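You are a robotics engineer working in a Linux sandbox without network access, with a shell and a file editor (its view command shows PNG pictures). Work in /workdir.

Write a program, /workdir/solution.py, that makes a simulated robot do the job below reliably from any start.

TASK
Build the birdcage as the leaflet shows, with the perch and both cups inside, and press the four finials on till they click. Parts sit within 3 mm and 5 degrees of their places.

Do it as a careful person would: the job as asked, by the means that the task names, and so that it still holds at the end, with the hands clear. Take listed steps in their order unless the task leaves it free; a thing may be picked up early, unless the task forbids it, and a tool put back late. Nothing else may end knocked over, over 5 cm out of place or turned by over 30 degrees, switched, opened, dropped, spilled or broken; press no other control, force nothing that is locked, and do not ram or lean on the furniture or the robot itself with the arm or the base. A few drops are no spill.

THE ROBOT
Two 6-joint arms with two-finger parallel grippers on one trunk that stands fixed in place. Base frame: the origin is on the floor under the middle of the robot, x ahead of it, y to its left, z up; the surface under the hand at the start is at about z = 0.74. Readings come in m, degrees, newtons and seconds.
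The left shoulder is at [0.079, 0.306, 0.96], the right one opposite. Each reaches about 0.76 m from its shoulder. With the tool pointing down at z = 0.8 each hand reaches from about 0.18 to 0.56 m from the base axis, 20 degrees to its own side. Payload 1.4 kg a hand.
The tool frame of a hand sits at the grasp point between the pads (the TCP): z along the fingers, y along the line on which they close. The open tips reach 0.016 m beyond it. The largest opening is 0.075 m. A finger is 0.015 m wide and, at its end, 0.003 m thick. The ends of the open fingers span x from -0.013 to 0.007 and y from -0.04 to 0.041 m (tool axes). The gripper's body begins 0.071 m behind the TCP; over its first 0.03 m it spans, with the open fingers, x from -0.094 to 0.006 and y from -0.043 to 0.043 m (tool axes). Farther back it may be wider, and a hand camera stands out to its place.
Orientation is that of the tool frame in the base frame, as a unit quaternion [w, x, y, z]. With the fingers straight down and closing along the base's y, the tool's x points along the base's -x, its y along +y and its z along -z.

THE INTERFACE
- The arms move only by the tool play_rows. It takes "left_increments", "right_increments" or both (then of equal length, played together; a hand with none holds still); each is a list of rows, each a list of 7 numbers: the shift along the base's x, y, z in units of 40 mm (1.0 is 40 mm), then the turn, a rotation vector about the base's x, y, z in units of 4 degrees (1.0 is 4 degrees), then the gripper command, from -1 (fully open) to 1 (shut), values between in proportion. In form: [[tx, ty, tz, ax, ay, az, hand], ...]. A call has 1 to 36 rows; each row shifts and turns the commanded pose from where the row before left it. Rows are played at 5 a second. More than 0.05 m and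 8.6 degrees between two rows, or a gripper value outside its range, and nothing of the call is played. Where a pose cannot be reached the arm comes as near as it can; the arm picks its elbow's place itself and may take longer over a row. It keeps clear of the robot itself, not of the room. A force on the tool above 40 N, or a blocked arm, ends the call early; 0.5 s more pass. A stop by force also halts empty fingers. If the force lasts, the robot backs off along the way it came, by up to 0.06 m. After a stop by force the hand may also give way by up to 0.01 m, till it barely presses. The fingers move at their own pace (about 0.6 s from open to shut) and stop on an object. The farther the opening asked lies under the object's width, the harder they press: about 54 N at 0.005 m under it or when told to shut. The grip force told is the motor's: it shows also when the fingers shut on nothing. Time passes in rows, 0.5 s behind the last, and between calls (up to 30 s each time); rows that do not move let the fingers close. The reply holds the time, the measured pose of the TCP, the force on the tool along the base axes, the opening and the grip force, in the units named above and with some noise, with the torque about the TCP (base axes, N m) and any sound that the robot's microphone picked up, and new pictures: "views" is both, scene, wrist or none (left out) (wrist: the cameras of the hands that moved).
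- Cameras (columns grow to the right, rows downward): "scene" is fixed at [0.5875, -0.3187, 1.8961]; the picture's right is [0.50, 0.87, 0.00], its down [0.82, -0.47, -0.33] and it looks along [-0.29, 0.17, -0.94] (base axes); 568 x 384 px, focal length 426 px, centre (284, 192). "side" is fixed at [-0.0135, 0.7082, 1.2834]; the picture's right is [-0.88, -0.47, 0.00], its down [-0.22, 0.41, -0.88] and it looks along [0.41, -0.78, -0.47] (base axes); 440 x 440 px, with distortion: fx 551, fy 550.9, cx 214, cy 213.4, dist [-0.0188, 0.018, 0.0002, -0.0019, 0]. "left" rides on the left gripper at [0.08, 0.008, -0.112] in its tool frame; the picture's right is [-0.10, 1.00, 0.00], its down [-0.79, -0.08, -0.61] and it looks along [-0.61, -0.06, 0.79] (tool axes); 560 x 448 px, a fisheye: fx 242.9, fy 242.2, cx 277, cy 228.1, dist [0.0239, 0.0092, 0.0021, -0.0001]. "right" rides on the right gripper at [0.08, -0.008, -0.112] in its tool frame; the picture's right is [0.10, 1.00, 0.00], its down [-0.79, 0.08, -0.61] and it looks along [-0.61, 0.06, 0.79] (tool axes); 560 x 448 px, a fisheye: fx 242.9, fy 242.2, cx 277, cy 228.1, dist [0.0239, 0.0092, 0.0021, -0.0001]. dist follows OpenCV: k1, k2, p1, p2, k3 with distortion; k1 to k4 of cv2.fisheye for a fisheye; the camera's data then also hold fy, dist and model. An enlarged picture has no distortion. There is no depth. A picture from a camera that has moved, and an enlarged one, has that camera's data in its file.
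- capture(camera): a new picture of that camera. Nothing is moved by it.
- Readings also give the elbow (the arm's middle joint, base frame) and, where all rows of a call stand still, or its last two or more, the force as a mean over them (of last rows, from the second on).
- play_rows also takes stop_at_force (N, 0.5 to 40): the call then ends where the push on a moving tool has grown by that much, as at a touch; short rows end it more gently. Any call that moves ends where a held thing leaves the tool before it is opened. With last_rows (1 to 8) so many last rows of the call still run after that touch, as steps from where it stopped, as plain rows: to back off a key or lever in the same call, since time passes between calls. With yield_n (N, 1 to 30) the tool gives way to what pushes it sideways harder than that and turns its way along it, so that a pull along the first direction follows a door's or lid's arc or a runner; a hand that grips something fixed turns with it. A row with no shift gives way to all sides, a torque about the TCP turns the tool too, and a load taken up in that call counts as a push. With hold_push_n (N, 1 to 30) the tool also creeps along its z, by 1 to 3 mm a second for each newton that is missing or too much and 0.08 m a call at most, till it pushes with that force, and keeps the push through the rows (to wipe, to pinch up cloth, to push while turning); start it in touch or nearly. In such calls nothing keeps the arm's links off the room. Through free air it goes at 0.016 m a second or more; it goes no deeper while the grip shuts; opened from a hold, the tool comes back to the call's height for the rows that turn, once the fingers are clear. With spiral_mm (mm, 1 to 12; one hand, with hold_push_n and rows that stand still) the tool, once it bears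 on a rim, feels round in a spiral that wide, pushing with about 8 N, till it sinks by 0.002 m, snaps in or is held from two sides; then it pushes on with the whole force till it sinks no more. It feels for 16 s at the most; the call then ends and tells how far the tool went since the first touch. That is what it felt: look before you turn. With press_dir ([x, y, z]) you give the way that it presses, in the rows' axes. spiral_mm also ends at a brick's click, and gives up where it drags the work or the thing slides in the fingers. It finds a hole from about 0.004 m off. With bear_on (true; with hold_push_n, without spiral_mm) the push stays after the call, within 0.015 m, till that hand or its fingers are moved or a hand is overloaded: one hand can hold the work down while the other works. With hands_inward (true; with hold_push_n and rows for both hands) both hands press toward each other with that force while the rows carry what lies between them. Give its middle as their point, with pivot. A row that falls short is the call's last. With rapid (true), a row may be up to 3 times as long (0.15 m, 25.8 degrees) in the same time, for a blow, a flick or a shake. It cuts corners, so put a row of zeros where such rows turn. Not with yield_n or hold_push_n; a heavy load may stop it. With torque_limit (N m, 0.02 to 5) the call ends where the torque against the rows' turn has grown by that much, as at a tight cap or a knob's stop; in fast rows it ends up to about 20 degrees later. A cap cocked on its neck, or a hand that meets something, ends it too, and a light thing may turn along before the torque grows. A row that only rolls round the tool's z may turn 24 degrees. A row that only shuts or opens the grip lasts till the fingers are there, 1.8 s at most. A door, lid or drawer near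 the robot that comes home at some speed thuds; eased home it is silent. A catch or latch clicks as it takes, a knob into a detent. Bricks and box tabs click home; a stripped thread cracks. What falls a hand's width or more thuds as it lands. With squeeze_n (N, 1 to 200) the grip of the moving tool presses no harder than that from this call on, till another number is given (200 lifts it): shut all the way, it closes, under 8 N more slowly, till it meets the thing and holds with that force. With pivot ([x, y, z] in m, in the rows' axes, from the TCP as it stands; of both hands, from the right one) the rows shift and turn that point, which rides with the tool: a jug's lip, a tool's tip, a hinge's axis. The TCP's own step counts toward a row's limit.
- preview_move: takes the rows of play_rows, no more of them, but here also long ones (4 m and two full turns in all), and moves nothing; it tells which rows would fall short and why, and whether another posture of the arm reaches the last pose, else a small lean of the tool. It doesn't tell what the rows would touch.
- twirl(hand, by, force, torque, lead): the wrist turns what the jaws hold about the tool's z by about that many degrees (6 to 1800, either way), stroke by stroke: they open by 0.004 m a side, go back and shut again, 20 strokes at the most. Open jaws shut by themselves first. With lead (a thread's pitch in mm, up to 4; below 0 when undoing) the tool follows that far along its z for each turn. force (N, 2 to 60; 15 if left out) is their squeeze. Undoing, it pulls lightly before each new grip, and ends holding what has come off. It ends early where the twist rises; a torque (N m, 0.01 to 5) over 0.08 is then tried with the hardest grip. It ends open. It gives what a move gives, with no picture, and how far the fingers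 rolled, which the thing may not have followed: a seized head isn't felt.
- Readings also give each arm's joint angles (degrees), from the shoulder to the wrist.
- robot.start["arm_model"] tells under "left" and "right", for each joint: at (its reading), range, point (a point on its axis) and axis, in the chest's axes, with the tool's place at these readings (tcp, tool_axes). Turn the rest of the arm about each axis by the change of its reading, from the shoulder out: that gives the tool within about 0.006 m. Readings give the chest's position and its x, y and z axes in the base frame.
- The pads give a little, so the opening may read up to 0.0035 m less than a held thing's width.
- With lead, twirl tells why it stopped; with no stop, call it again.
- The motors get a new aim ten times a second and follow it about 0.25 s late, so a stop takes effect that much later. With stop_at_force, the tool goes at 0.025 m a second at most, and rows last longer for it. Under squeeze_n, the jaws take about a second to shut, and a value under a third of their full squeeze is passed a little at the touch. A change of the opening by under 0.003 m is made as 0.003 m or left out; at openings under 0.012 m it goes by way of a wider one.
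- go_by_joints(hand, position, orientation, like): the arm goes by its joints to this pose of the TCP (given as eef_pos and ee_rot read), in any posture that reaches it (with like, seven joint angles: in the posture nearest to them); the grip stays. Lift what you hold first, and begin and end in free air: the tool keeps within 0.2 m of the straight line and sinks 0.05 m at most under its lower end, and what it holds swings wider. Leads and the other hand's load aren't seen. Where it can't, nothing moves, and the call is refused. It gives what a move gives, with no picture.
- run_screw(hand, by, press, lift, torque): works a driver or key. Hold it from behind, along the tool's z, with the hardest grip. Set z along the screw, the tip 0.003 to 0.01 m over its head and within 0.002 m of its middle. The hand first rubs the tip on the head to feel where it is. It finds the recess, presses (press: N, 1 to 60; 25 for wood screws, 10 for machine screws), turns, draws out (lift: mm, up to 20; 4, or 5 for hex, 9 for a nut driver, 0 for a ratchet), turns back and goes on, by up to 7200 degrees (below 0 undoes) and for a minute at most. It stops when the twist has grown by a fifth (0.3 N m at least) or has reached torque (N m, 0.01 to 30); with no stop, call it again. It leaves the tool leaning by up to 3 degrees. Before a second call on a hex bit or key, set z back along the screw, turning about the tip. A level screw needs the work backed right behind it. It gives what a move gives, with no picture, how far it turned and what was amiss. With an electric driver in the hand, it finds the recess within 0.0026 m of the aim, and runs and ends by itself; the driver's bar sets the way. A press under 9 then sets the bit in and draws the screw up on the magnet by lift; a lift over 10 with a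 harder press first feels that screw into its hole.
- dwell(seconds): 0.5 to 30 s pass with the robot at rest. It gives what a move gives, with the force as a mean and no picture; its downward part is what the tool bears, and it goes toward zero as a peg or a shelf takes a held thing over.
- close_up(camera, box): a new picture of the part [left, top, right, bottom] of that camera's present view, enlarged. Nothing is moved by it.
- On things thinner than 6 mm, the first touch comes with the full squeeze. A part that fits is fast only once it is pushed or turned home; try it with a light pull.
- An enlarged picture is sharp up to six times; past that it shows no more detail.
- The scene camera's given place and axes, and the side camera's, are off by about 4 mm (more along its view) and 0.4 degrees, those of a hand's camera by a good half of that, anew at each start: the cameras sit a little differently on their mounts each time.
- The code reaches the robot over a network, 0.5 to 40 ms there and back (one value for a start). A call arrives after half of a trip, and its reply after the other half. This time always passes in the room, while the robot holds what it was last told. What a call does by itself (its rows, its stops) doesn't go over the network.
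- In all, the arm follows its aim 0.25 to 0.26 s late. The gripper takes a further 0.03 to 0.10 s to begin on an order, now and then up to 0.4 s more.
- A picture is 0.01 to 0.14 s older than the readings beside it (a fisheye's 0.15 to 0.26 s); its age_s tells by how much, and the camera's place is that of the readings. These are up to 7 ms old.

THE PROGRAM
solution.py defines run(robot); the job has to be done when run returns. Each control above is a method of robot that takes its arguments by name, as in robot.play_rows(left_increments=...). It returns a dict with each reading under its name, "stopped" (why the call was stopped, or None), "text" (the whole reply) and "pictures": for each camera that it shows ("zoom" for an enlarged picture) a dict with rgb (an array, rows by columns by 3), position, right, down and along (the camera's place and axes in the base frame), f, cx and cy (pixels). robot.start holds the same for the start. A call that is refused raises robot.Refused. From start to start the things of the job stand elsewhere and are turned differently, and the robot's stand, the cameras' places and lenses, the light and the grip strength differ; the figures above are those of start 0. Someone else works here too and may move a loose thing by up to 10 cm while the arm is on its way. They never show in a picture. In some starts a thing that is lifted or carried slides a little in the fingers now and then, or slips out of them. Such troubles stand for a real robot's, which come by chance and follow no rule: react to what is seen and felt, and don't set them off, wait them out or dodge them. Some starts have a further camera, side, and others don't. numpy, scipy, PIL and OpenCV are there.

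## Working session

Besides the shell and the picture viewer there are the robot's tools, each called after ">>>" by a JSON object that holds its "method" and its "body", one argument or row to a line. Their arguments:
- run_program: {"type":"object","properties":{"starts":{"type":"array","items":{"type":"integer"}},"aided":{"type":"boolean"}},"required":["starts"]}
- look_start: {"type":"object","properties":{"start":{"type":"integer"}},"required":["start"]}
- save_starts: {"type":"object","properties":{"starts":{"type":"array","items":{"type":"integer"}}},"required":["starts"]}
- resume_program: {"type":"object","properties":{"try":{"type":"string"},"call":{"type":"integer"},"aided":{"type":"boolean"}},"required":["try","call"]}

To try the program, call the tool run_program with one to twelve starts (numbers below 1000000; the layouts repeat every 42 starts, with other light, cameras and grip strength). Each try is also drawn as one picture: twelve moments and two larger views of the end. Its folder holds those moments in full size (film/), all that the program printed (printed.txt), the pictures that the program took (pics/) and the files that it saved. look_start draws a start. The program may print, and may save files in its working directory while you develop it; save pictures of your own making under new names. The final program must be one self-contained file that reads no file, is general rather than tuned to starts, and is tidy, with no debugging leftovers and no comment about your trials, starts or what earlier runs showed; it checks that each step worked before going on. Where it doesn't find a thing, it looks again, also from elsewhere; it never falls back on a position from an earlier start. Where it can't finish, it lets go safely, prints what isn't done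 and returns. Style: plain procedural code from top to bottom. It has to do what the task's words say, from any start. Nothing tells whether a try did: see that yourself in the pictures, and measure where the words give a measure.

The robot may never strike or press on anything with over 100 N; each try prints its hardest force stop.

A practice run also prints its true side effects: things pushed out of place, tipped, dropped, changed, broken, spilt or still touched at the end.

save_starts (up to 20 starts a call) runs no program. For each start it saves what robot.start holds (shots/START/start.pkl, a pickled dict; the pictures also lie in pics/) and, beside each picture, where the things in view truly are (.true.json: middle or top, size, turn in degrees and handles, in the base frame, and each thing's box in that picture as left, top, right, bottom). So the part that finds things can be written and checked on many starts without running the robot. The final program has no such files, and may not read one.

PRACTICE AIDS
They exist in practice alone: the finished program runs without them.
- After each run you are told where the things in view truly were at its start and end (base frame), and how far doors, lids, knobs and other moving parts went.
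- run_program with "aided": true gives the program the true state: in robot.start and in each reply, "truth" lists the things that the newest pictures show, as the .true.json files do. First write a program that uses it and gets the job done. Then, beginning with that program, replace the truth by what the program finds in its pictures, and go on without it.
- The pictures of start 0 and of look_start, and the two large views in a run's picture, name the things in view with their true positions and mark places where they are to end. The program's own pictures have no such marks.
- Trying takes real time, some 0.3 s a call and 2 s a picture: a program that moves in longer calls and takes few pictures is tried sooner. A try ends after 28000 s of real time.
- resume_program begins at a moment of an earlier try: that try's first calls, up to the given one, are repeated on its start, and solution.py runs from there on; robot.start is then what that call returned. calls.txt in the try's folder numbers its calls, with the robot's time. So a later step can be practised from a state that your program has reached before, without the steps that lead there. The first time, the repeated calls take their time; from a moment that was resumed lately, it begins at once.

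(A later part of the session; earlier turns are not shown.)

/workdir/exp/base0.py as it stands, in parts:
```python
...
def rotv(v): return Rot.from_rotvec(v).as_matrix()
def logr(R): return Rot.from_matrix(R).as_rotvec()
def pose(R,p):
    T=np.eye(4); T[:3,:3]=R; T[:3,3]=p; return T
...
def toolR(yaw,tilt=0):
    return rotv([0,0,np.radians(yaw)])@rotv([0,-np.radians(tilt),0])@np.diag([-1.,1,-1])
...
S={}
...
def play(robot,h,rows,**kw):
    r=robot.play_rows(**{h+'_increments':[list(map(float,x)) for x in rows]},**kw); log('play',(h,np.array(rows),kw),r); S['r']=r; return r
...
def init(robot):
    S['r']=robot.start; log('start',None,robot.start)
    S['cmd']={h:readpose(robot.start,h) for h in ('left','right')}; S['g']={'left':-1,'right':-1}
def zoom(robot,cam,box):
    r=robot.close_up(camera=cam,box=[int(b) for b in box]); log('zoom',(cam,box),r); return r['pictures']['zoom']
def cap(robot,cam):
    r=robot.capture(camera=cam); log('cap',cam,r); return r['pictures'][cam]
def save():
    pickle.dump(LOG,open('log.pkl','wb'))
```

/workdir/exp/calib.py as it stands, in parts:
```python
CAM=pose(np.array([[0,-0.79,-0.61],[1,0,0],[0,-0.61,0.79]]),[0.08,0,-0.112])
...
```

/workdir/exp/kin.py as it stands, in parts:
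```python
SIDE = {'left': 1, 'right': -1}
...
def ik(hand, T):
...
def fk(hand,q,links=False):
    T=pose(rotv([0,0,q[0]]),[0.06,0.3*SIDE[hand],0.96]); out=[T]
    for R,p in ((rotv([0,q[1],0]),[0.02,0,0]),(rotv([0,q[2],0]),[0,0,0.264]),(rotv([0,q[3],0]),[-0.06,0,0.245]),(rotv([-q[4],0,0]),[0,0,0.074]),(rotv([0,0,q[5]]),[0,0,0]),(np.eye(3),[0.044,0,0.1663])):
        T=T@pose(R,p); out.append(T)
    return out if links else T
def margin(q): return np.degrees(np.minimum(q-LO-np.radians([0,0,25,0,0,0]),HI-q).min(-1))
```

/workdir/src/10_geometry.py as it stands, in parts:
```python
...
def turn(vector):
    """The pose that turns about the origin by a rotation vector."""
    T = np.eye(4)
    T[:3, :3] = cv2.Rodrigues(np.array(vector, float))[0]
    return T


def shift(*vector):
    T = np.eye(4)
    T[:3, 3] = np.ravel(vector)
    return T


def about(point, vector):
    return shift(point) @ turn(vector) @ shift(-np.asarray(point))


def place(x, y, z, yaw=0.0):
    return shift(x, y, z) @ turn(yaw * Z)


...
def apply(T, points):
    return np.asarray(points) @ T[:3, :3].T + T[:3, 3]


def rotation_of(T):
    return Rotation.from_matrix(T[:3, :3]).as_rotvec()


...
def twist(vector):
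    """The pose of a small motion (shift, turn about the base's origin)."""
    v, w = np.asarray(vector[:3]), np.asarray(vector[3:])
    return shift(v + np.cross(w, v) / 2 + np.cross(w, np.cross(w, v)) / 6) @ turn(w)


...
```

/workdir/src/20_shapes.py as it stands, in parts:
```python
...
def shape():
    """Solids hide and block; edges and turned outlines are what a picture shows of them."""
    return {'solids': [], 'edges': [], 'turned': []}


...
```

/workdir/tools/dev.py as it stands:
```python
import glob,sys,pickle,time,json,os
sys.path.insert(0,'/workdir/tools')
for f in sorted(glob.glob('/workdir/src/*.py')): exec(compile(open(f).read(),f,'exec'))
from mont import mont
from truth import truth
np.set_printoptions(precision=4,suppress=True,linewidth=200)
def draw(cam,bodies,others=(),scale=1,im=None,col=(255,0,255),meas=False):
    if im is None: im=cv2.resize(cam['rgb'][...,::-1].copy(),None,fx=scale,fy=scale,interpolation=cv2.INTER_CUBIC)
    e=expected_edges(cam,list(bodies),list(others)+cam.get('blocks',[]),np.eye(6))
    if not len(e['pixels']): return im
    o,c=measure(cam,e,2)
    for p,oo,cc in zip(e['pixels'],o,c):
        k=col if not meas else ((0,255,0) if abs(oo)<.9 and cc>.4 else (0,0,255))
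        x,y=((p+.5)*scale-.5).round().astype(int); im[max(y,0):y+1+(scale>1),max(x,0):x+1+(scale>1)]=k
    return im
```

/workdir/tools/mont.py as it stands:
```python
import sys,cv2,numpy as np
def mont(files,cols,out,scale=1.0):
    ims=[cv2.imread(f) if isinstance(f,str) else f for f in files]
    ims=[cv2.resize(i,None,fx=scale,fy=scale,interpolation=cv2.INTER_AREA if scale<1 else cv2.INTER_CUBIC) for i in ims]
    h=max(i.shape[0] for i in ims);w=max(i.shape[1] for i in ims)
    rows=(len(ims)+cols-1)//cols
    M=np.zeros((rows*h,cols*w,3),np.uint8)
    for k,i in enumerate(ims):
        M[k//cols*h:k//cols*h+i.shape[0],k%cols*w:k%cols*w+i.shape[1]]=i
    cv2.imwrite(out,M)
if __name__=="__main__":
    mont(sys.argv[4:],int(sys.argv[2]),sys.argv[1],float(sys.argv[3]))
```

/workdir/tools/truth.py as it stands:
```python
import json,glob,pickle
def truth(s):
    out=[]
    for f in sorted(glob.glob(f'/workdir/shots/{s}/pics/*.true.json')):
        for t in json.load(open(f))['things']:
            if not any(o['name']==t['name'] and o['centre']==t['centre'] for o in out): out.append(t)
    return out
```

View /workdir/my/m.png

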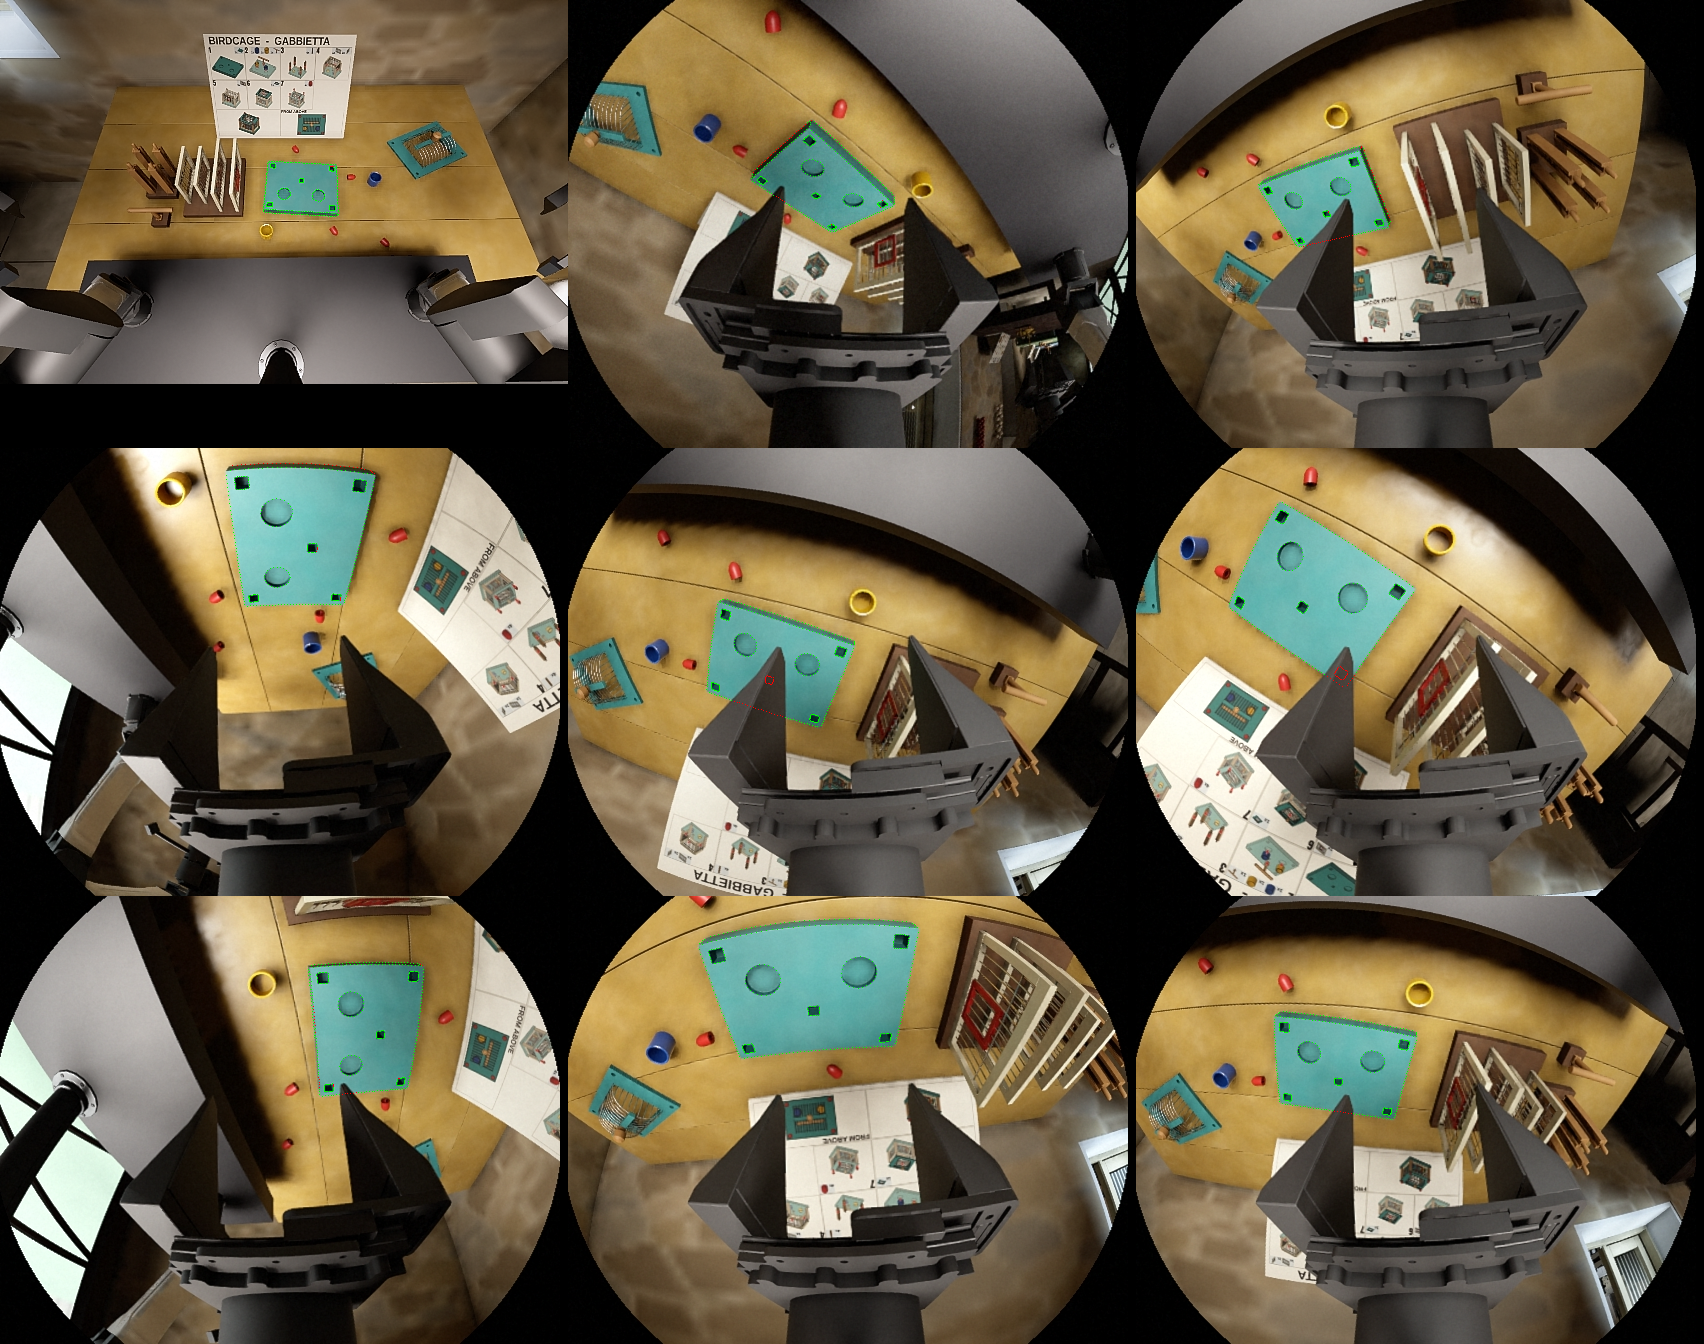

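```bash
cd /workdir; cat > /tmp/t.py <<'E'
exec(open('exp/base0.py').read());exec(open('exp/kin.py').read())
exec(open('/workdir/tools/dev.py').read())
from scipy.optimize import least_squares
res=pickle.load(open('my/cal.pkl','rb'))
M=np.array([[-0.0974,0.9953,-0.0003],[-0.7869,-0.0772,-0.6122],[-0.6093,-0.0594,0.7907]]).T
u,_,v=np.linalg.svd(M);CAM=pose(u@v,[.0795,.0078,-.1119])
AX=np.array([Z,Y,Y,Y,-X,Z])
def grav(h,q):
    L=fk(h,q,True); ms=[(1,1.2,[0,0,.13]),(2,.9,[-.04,0,.13]),(3,.45,[0,0,.04]),(4,.4,[0,0,.02]),(5,.8,[.01,0,.08])]
    tau=np.zeros(6)
    for j in range(6):
        for k,m,c in ms:
            if k>=j: tau[j]+=np.cross(apply(L[k],c)-L[j][:3,3],-9.81*m*Z)@(L[j][:3,:3]@AX[j])
    return tau
for s in res:
    D=[d for d in res[s] if d[0]=='left' and d[3]>.6]
    Q=np.array([ik('left',d[1]@inv(CAM)) for d in D]); G=np.array([grav('left',q) for q in Q]); dirs=np.sign(np.diff(np.vstack([np.radians([60,-30,110,70,0,0]),Q]),axis=0))
    for mode in ('off','off+grav','off+grav+sg','off+grav+back','off+grav+gain','all'):
        def resid(p,full=False):
            out=[]
            for d,q,g,di in zip(D,Q,G,dirs):
                qq=q+p[:6]*DEG
                if 'grav' in mode or mode=='all': qq=qq+p[15:21]*DEG*g
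                if 'back' in mode or mode=='all': qq=qq+p[21:27]*DEG*di
                if 'gain' in mode or mode=='all': qq=qq+p[27:33]*DEG*(q-Q.mean(0))
                if 'sg' in mode or mode=='all': qq=qq+p[33:39]*DEG*np.tanh(g/.05)
                C=place(p[12]*MM,p[13]*MM,0,0)@about([.4,0,0],Z*p[14]*DEG)@fk('left',qq)@CAM@shift(p[6:9]*MM)@turn(p[9:12]*DEG)
                # compare at 0.25 in front of camera
                E=inv(d[2])@C; out.append(np.r_[(apply(E,[0,0,.25])-[0,0,.25])*1000,rotation_of(E)/DEG*4])
            out=np.array(out)
            if full: return out
            return np.r_[out.ravel(),p[:6]/5,p[6:9]/3,p[9:12]/.4,p[12:14]/.5,p[14]/.4,p[15:]/3]
        r=least_squares(resid,np.zeros(39)); o=resid(r.x,True)
        print(s,mode,len(D),'rms',(o.std(0)/[1,1,1,4,4,4]).round(2))
        if mode in('off','all'): print('   ',r.x[:15].round(1), r.x[15:].reshape(4,6).round(2) if mode=='all' else '')
E
python3 /tmp/t.py
```

```text
7 off 24 rms [1.36 1.83 1.02 0.18 0.17 0.14]
    [ 0.8  1.7 -1.6  3.   0.4  3.1 -0.6  0.2  6.8 -0.  -0.   0.   1.7 -1.4 -0.3] 
7 off+grav 24 rms [1.29 1.65 1.05 0.17 0.18 0.16]
7 off+grav+sg 24 rms [1.3  1.54 1.01 0.18 0.16 0.15]
7 off+grav+back 24 rms [1.02 1.37 0.8  0.17 0.16 0.14]
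7 off+grav+gain 24 rms [0.75 1.41 0.76 0.17 0.23 0.19]
7 all 24 rms [0.75 1.14 0.61 0.14 0.21 0.14]
    [ 0.8  2.  -4.2  2.7  0.4  3.  -0.7  1.6  5.5  0.  -0.   0.   0.5 -0.4 -0.4] [[ 0.   -0.06  0.71 -0.21  0.47  0.04]
 [-0.09 -0.14 -0.   -0.02 -0.03 -0.07]
 [-0.88  0.83  0.4   0.74  1.15  0.08]
 [ 0.    0.71 -1.51  0.08  0.21  0.88]]
1 off 24 rms [2.71 2.91 1.85 0.17 0.28 0.3 ]
    [ 2.2  2.7 -2.6  6.3  1.1  1.3 -1.6 -0.3 -4.1  0.1 -0.1  0.   5.8 -5.  -1.5] 
1 off+grav 24 rms [2.78 1.9  1.45 0.38 0.3  0.31]
1 off+grav+sg 24 rms [2.75 1.83 1.41 0.33 0.32 0.32]
1 off+grav+back 24 rms [2.11 1.83 1.1  0.39 0.29 0.26]
1 off+grav+gain 24 rms [1.34 1.41 1.12 0.35 0.24 0.48]
1 all 24 rms [0.96 1.41 0.9  0.32 0.24 0.42]
    [ 2.2  5.7 -9.6  6.7  1.2  1.4 -1.1  2.  -6.3 -0.  -0.2 -0.1  2.  -1.5 -1.4] [[ 0.   -0.37  1.59 -1.37 -2.11 -0.08]
 [-0.16  0.01  0.07  0.07 -0.02 -0.21]
 [-2.13  1.35  0.22  0.84 -1.04  0.05]
 [-0.    2.04 -3.45  0.28 -0.05 -1.69]]
10 off 24 rms [1.12 0.61 0.73 0.2  0.2  0.13]
    [-0.  -0.2  0.4  0.4  1.5 -3.5  1.6  0.7  1.8  0.1  0.1 -0.   0.5 -0.3 -0.4] 
10 off+grav 24 rms [0.82 0.59 0.74 0.18 0.21 0.14]
10 off+grav+sg 24 rms [0.83 0.58 0.75 0.17 0.21 0.14]
10 off+grav+back 24 rms [0.67 0.55 0.63 0.17 0.18 0.13]
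10 off+grav+gain 24 rms [0.74 0.61 0.67 0.18 0.2  0.15]
10 all 24 rms [0.63 0.58 0.61 0.15 0.17 0.14]
    [-0.   0.8  0.2  0.4  1.4 -3.4  1.5  0.9  1.8  0.1  0.1 -0.   0.3 -0.2 -0.4] [[-0.   -0.15  0.02  0.49  0.52 -0.01]
 [-0.11 -0.03 -0.01 -0.01 -0.05 -0.05]
 [-0.05  0.96 -0.17  0.06  0.62 -0.  ]
 [-0.    0.27  0.09  0.05  0.12 -0.22]]
16 off 24 rms [1.21 1.27 1.14 0.22 0.18 0.16]
    [ 1.1  1.1 -0.5  2.1 -0.5 -0.4 -0.5 -1.   1.2  0.4 -0.2 -0.2  1.1 -1.  -0. ] 
16 off+grav 24 rms [1.13 1.3  1.1  0.22 0.17 0.16]
16 off+grav+sg 24 rms [1.16 1.19 1.07 0.21 0.18 0.16]
16 off+grav+back 24 rms [0.87 1.23 0.96 0.2  0.14 0.18]
16 off+grav+gain 24 rms [0.98 1.15 0.94 0.21 0.15 0.21]
16 all 24 rms [0.9  0.99 0.89 0.17 0.15 0.19]
    [ 1.1  0.8 -2.2  2.2 -0.5 -0.5 -0.5 -0.4  1.2  0.5 -0.2 -0.2  0.4 -0.3 -0.1] [[ 0.    0.02  0.41 -1.02  1.14 -0.01]
 [-0.1  -0.01  0.01 -0.06 -0.03 -0.01]
 [-0.45 -0.12  0.13 -0.38  0.85  0.04]
 [ 0.    0.3  -0.78  0.19 -0.01 -0.21]]
```

```bash
cd /workdir; cat > /tmp/t2.py <<'E'
src=open('/tmp/t.py').read().split('for s in res:')[0]; exec(src)
def fk2(hand,q,e):
    T=pose(rotv([0,0,q[0]]),[0.06,0.3*SIDE[hand],0.96])
    T=twist(e[0]*np.r_[[MM]*3,[DEG]*3]+np.r_[np.cross([.06,.3,.96],e[0][3:]*DEG),0,0,0])@T
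    for k,(R,p) in enumerate(((rotv([0,q[1],0]),[0.02,0,0]),(rotv([0,q[2],0]),[0,0,0.264]),(rotv([0,q[3],0]),[-0.06,0,0.245]),(rotv([-q[4],0,0]),[0,0,0.074]),(rotv([0,0,q[5]]),[0,0,0]),(np.eye(3),[0.044,0,0.1663]))):
        T=T@shift(np.array(p)+e[k+1][:3]*MM)@turn(e[k+1][3:]*DEG)@pose(R,[0,0,0])
    return T
for s in res:
    D=[d for d in res[s] if d[0]=='left' and d[3]>.6]
    Q=np.array([ik('left',d[1]@inv(CAM)) for d in D]); G=np.array([grav('left',q) for q in Q]); dirs=np.sign(np.diff(np.vstack([np.radians([60,-30,110,70,0,0]),Q]),axis=0))
    E=np.array([np.r_[((d[2]@inv(CAM))-(d[1]@inv(CAM)))[:3,3]*1000,rotation_of(d[2]@inv(d[1]))/DEG] for d in D]);print(s,'tcp err mean',E.mean(0).round(1),'sd',E.std(0).round(1))
    for mode,ks in (('tool',[6]),('base+tool',[0,6]),('all',range(7))):
        def resid(p,full=False):
            out=[];e=np.zeros((7,6));e[list(ks)]=p[6:].reshape(-1,6)
            for d,q,g,di in zip(D,Q,G,dirs):
                E=inv(d[2])@fk2('left',q+p[:6]*DEG,e)@CAM; out.append(np.r_[(apply(E,[0,0,.25])-[0,0,.25])*1000,rotation_of(E)/DEG*4])
            out=np.array(out)
            if full: return out
            return np.r_[out.ravel(),p[:6]/5,(p[6:].reshape(-1,6)/[10,10,10,2,2,2]).ravel()]
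        r=least_squares(resid,np.zeros(6+6*len(ks))); o=resid(r.x,True)
        print(s,mode,len(D),'rms',(o.std(0)/[1,1,1,4,4,4]).round(2))
        if mode!='all' or s in (7,1): print(r.x.reshape(-1,6).round(1).tolist())
E
python3 /tmp/t2.py
```

```text
7 tcp err mean [ 5.4  5.2 -7.7  2.6  1.4 -2.5] sd [2.6 3.5 1.7 0.7 0.5 0.2]
7 tool 24 rms [1.53 2.13 1.14 0.19 0.19 0.13]
[[0.9, 2.1, -2.6, 3.4, 0.5, 3.0], [-4.3, -0.9, 6.5, 0.1, -0.0, 0.5]]
7 base+tool 24 rms [0.77 0.87 0.94 0.16 0.17 0.1 ]
[[0.2, 0.0, -0.4, 3.2, -0.3, 2.5], [10.3, -1.9, -7.6, 0.7, -0.4, 0.0], [-5.0, -0.4, 1.2, -0.1, -0.1, 0.4]]
7 all 24 rms [0.58 0.62 0.67 0.16 0.16 0.09]
[[0.1, 0.3, 0.0, 2.0, -0.2, 2.2], [12.9, -6.0, -4.3, 0.9, -0.4, 0.0], [-6.0, 0.1, -4.3, -0.3, 0.0, 0.0], [0.2, 0.2, 0.6, 0.1, 0.0, 0.1], [-2.1, 0.2, 1.2, -0.0, 0.3, -0.0], [1.7, 0.1, -1.7, 0.0, 0.2, -0.2], [1.7, 1.2, -0.5, 0.0, -0.3, 0.4], [-5.7, -0.5, -0.5, -0.1, -0.1, 0.4]]
1 tcp err mean [ 7.9 21.4 -4.7  5.7  3.7 -0.6] sd [4.2 4.9 5.1 0.8 0.8 0.2]
1 tool 24 rms [3.85 4.31 3.15 0.21 0.57 0.51]
[[2.2, 4.0, -4.7, 6.8, 1.3, 2.5], [2.5, -1.2, -2.2, 0.4, 0.3, 0.4]]
1 base+tool 24 rms [1.02 1.   0.74 0.16 0.15 0.16]
[[-0.1, 0.9, -0.5, 7.2, 0.4, 0.5], [29.2, -0.3, -11.6, -0.1, -1.1, -0.0], [3.5, -1.6, -6.1, -0.1, -0.1, 0.1]]
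1 all 24 rms [0.79 0.66 0.7  0.14 0.12 0.16]
[[-0.1, 0.9, 0.1, 4.9, 0.4, 0.4], [31.7, -3.4, -6.0, -0.1, -0.8, -0.0], [-3.5, 0.3, -6.2, 0.3, 0.1, -0.0], [0.7, 0.3, -1.1, -0.1, 0.0, -0.2], [-4.0, 0.3, -1.7, 0.2, 0.8, 0.0], [1.3, 0.3, -2.6, -0.1, 0.7, -0.4], [1.3, 1.2, -3.5, -0.1, -0.3, 0.1], [3.0, -1.7, -3.5, -0.2, -0.1, 0.1]]
10 tcp err mean [ 1.3  5.2 -2.1  1.5 -0.   3.1] sd [2.3 1.3 1.6 0.5 0.9 0.2]
10 tool 24 rms [1.23 0.87 0.83 0.19 0.21 0.15]
[[0.0, -0.1, 0.4, 0.3, 1.5, -2.6], [-1.5, 1.2, 0.3, -0.0, 0.1, -0.5]]
10 base+tool 24 rms [0.91 0.56 0.83 0.19 0.2  0.12]
[[-0.5, -0.8, 0.2, 1.0, 1.3, -3.1], [4.4, 2.0, -4.7, 0.3, 0.1, -0.1], [-1.9, 1.5, -0.6, -0.1, 0.1, -0.5]]
10 all 24 rms [0.59 0.58 0.72 0.18 0.18 0.11]
16 tcp err mean [ 0.5  6.9 -6.4  1.6  2.5  1.4] sd [1.7 2.7 1.7 0.8 0.2 0.3]
16 tool 24 rms [1.29 1.38 1.33 0.23 0.18 0.16]
[[1.1, 1.4, -1.0, 2.3, -0.5, -0.3], [1.0, -1.0, 2.8, 0.3, 0.5, -0.0]]
16 base+tool 24 rms [0.75 0.8  0.6  0.19 0.13 0.11]
[[0.7, 0.7, 0.4, 1.8, -1.4, -0.7], [6.0, -0.3, -2.3, 0.6, -0.8, 0.1], [0.2, -0.4, -1.1, 0.2, 0.3, -0.1]]
16 all 24 rms [0.66 0.51 0.55 0.18 0.11 0.11]
```

```bash
cd /workdir
cat > exp/geo.py <<'E'
exec_=None
def jmove(robot,h,q1,g=None,tail=1):
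    if g is not None: S['g'][h]=g
    g=S['g'][h]
    q0=ik(h,S['cmd'][h]); n=int(np.ceil(np.abs(np.degrees(q1-q0)).max()/3.5))+1
    assert margin(q1)>0,(h,np.degrees(q1))
    C=S['cmd'][h]; rows=[]
    for s in np.linspace(0,1,n+1)[1:]:
        T=fk(h,q0+(q1-q0)*s); rows.append([*((T[:3,3]-C[:3,3])/.04),*(np.degrees(logr(T[:3,:3]@C[:3,:3].T))/4),g]); C=T
    rows+=[[0]*6+[g]]*tail
    for i in range(0,len(rows),36): r=play(robot,h,rows[i:i+36])
    S['cmd'][h]=C
def park(h): return np.radians([60*SIDE[h],-30,110,70,0,0])
def at(robot,h,p,yaw,tilt,g=None): jmove(robot,h,ik(h,pose(toolR(yaw,tilt),p)),g)
def pix(p,X):
    d=np.array(X)-p['position']; d=np.array([d@p['right'],d@p['down'],d@p['along']])
    if p.get('model')=='fisheye':
        r=np.hypot(d[0],d[1]); t=np.arctan2(r,d[2]); return np.array([p['cx'],p['cy']])+p['f']*d[:2]/r*t*(1+.024*t*t)
    return np.array([p['cx'],p['cy']])+p['f']*d[:2]/d[2]
def zat(robot,name,p,X,half):
    u=pix(p,X); H,W=p['rgb'].shape[:2]; u=np.clip(u,half,[W-half,H-half]); return zoom(robot,name,[u[0]-half,u[1]-half,u[0]+half,u[1]+half])
def run(robot):
    init(robot); sc=robot.start['pictures']['scene']; sd=robot.start['pictures']['side']
    jmove(robot,'right',park('right'))
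    zat(robot,'scene',sc,[.396,-.065,.76],40)
    for yaw,tilt,g in ((-90,45,-1),(-90,45,1),(-20,10,-1),(-150,40,0),(-60,80,-1)):
        T=pose(toolR(yaw,tilt),[.33,0.0,.98])
        if margin(ik('left',T))<0: print('skip',yaw,tilt); continue
        jmove(robot,'left',ik('left',T),g,4); c=T[:3,3]-.1*T[:3,2]
        zat(robot,'scene',sc,c,95); zat(robot,'side',sd,c,130); cap(robot,'left')
    # right camera looks at left gripper
    at(robot,'left',[.36,0.05,.98],0,0,-1); at(robot,'right',[.34,-.17,.95],88,52)
    p=cap(robot,'right'); zat(robot,'right',p,[.38,.05,1.08],130); zat(robot,'right',p,[.36,.05,1.01],50)
    at(robot,'left',[.36,0.05,.98],-90,0,-1)
    p=cap(robot,'right'); zat(robot,'right',p,[.38,.05,1.08],130); zat(robot,'right',p,[.36,.05,1.01],50)
    at(robot,'left',[.36,0.05,.98],-90,0,1)
    p=cap(robot,'right'); zat(robot,'right',p,[.38,.05,1.08],130); zat(robot,'right',p,[.36,.05,1.01],50)
    jmove(robot,'left',park('left'),-1)
    # right camera: door panel, posts, roof
    at(robot,'right',[.40,0.0,.86],88,35)
    p=cap(robot,'right'); zat(robot,'right',p,[.405,.12,.81],100)
    at(robot,'right',[.40,0.18,1.0],80,30)
    p=cap(robot,'right'); zat(robot,'right',p,[.415,.345,.9],42); zat(robot,'right',p,[.405,.2,.85],130)
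    at(robot,'right',[.35,-.3,1.0],0,20)
    at(robot,'right',[.50,-.46,.9],-20,15)
    p=cap(robot,'right'); zat(robot,'right',p,[.54,-.484,.77],110)
    at(robot,'right',[.44,-.42,.83],-50,40)
    p=cap(robot,'right'); zat(robot,'right',p,[.54,-.484,.77],130)
    at(robot,'right',[.42,-.26,.83],0,40); at(robot,'right',[.38,-.25,.79],0,40)
    p=cap(robot,'right'); zat(robot,'right',p,[.434,-.223,.749],45); zat(robot,'right',p,[.421,-.288,.756],55)
    at(robot,'right',[.38,-.27,.83],80,30)
    p=cap(robot,'right'); zat(robot,'right',p,[.434,-.223,.749],45); zat(robot,'right',p,[.421,-.288,.756],55)
    save()
E
cat exp/base0.py exp/kin.py exp/geo.py > solution.py; cat > /tmp/t.py <<'E'
exec(open('exp/base0.py').read());exec(open('exp/kin.py').read())
for h,p,y,t in (('left',[.36,.05,.98],0,0),('right',[.34,-.17,.95],88,52),('left',[.36,0.05,.98],-90,0),('right',[.40,0.0,.86],88,35),('right',[.40,0.18,1.0],80,30),('right',[.35,-.3,1.0],0,20),('right',[.50,-.46,.9],-20,15),('right',[.44,-.42,.83],-50,40),('right',[.38,-.25,.79],0,40),('right',[.38,-.27,.83],80,30)):
    q=ik(h,pose(toolR(y,t),p));print(np.degrees(q).round(),margin(q))
E
python3 /tmp/t.py
```

```text
[-36.  37.  56.  87.   0. -36.] 0.6655006210856289
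[  5.   0. 118.  52.  51. -78.] 35.79288637645559
[-44.  35.  59.  86.   0.  46.] 1.6707997562742916
[ 35.  30.  96.  30.  27. -47.] 57.738360283515
[ 53.  61. -79. 171.  13. -24.] -106.42123144787084
[  0.  -5. 105.  60.   0.   0.] 27.71015315724404
[-20.  42.  65.  58.  -0.   0.] 29.669820972633456
[-11.  19. 125.   3. -24.  32.] 50.11800541767121
[ 11.  12. 151. -22.  -7.   9.] 24.2832442056471
[ -3.  17. 121.  38.  30. -82.] 36.49021926970172
```

```bash
cd /workdir; sed -i "s/at(robot,'right',\[.40,0.18,1.0\],80,30)/at(robot,'right',[.38,0.0,.98],80,35); at(robot,'right',[.38,0.17,1.0],70,42)/; s/\[.36,0.05,.98\],0,0/[.33,0.05,.98],0,0/; s/\[.36,0.05,.98\],-90,0/[.33,0.05,.98],-90,0/g; s/\[.38,.05,1.08\]/[.35,.05,1.08]/g; s/\[.36,.05,1.01\]/[.33,.05,1.01]/g; s/\[.34,-.17,.95\],88,52/[.33,-.15,.97],88,55/" exp/geo.py; cat exp/base0.py exp/kin.py exp/geo.py > solution.py; python3 - <<'E'
exec(open('exp/base0.py').read());exec(open('exp/kin.py').read())
for h,p,y,t in (('right',[.38,0.17,1.0],70,42),('right',[.38,0.0,.98],80,35)):
    q=ik(h,pose(toolR(y,t),p));print(np.degrees(q).round(),margin(q))
E
```

```text
[ 54.  42.  49.  48.  11. -12.] 21.977291026060808
[ 38.  19.  85.  48.  23. -36.] 39.77106817080989
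```

>>> {"method": "run_program", "body": {
  "starts": [7]
}}

```text
start 7: the program ran to its end; ended at 89 s after 58 calls; force stops 0; side effects: none; picture: runs/008_start7/film.png
truly, at the start (base frame, m): cage floor middle [0.396, -0.065, 0.752], turned -94.0 degrees; grooved post middle [0.387, 0.371, 0.829], turned -90.0 degrees; grooved post middle [0.443, 0.371, 0.829], turned -90.0 degrees; grooved post middle [0.387, 0.319, 0.829], turned -90.0 degrees; grooved post middle [0.443, 0.319, 0.829], turned -90.0 degrees; perch middle [0.3, 0.335, 0.787], turned -90.0 degrees; seed cup middle [0.258, 0.037, 0.756], turned 40.0 degrees; water cup middle [0.421, -0.288, 0.756], turned -167.0 degrees; short panel middle [0.405, 0.259, 0.81], turned 0.0 degrees; short panel middle [0.405, 0.213, 0.81], turned 0.0 degrees; long plain panel middle [0.405, 0.167, 0.81], turned 0.0 degrees; door panel middle [0.405, 0.121, 0.81], turned 0.0 degrees; cage roof middle [0.54, -0.484, 0.78], turned -66.0 degrees; finial middle [0.225, -0.289, 0.749], turned -140.0 degrees; finial middle [0.434, -0.223, 0.749], turned -85.0 degrees; finial middle [0.536, -0.055, 0.749], turned -148.0 degrees
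truly, at the end (base frame, m): cage floor middle [0.396, -0.065, 0.752], turned -94.0 degrees; grooved post middle [0.387, 0.371, 0.829], turned -90.0 degrees; grooved post middle [0.443, 0.371, 0.829], turned -90.0 degrees; grooved post middle [0.387, 0.319, 0.829], turned -90.0 degrees; grooved post middle [0.443, 0.319, 0.829], turned -90.0 degrees; perch middle [0.3, 0.335, 0.787], turned -90.0 degrees; seed cup middle [0.258, 0.037, 0.756], turned 40.0 degrees; water cup middle [0.421, -0.288, 0.756], turned -167.0 degrees; short panel middle [0.405, 0.259, 0.81], turned 0.0 degrees; short panel middle [0.405, 0.213, 0.81], turned 0.0 degrees; long plain panel middle [0.405, 0.167, 0.81], turned 0.0 degrees; door panel middle [0.405, 0.121, 0.81], turned 0.0 degrees; cage roof middle [0.54, -0.484, 0.78], turned -66.0 degrees; finial middle [0.225, -0.289, 0.749], turned -140.0 degrees; finial middle [0.434, -0.223, 0.749], turned -85.0 degrees; finial middle [0.536, -0.055, 0.749], turned -148.0 degrees
skip -150 40
```

```bash
cd /workdir; d=$(ls -d runs/* | tail -1); echo $d; ls $d/pics/*.png | xargs -n1 basename | tr '\n' ' '; python3 tools/mont.py my/m.png 4 0.8 $(ls $d/pics/*zoom.png | head -16)
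```

```text
runs/008_start7
000_left.png 000_right.png 000_scene.png 000_side.png 003_zoom.png 006_zoom.png 007_zoom.png 008_left.png 010_zoom.png 011_zoom.png 012_left.png 015_zoom.png 016_zoom.png 017_left.png 021_zoom.png 022_zoom.png 023_left.png 029_right.png 030_zoom.png 031_zoom.png 034_right.png 035_zoom.png 036_zoom.png 038_right.png 039_zoom.png 040_zoom.png 044_right.png 045_zoom.png 049_right.png 050_zoom.png 051_zoom.png 055_right.png 056_zoom.png 059_right.png 060_zoom.png 063_right.png 064_zoom.png 065_zoom.png 068_right.png 069_zoom.png 070_zoom.png 
```

View /workdir/my/m.png

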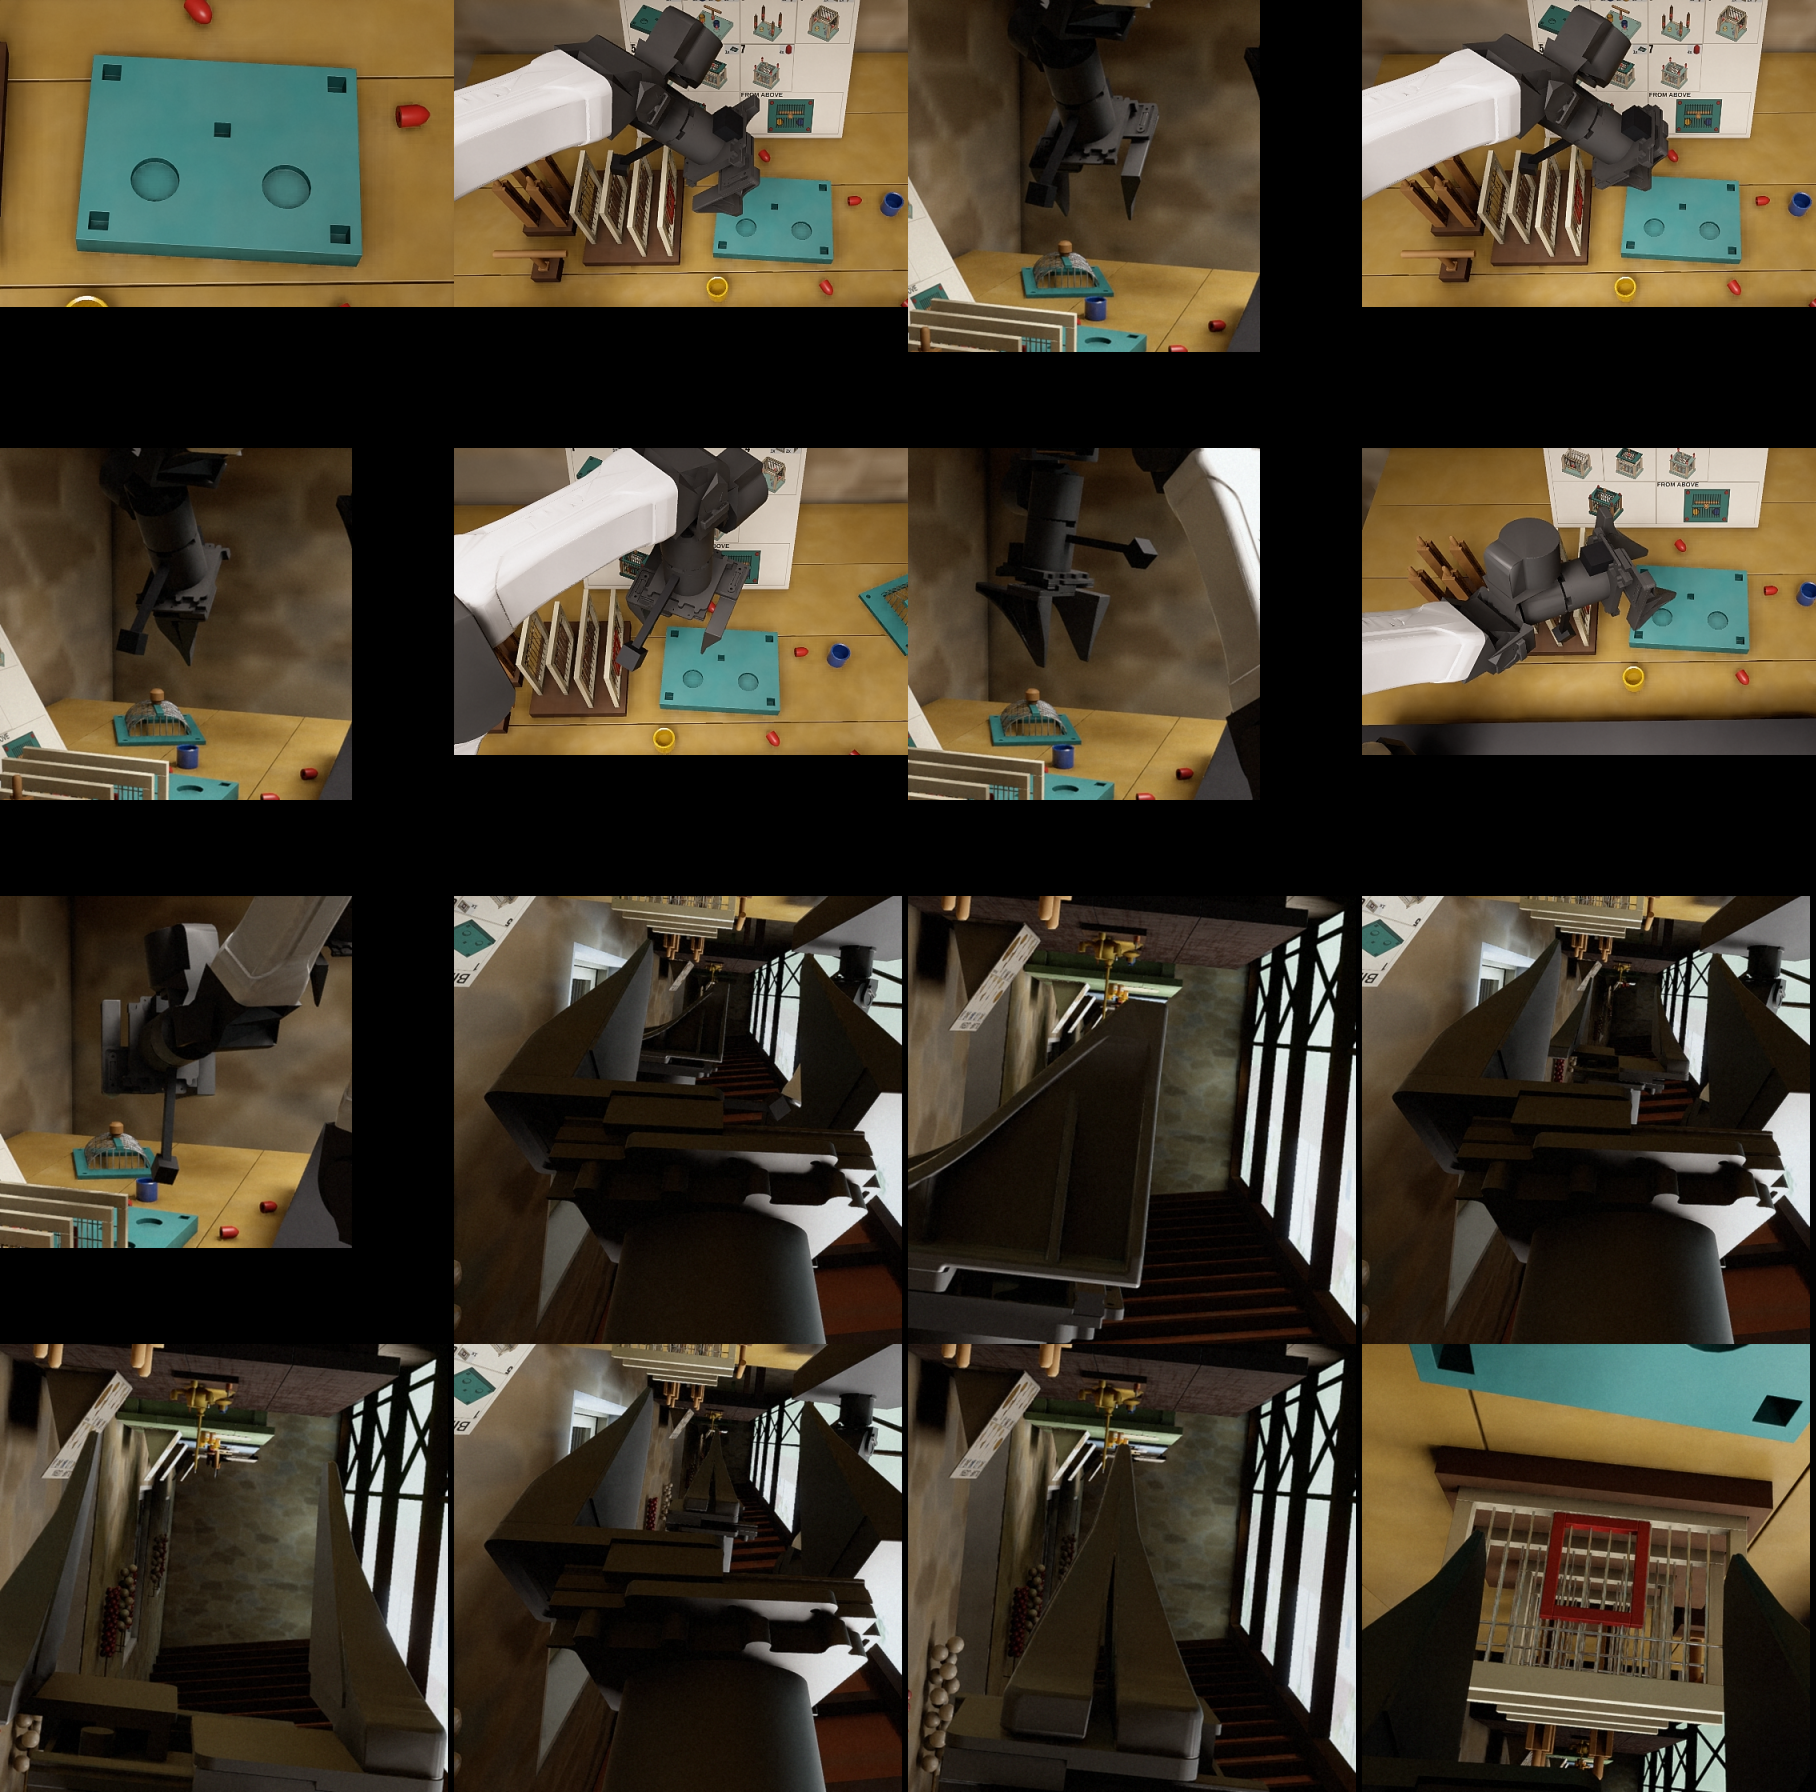

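```bash
cd /workdir; d=runs/008_start7; python3 tools/mont.py my/m.png 3 1.0 $(ls $d/pics/*zoom.png | tail -8)
```

```text
(no output)
```

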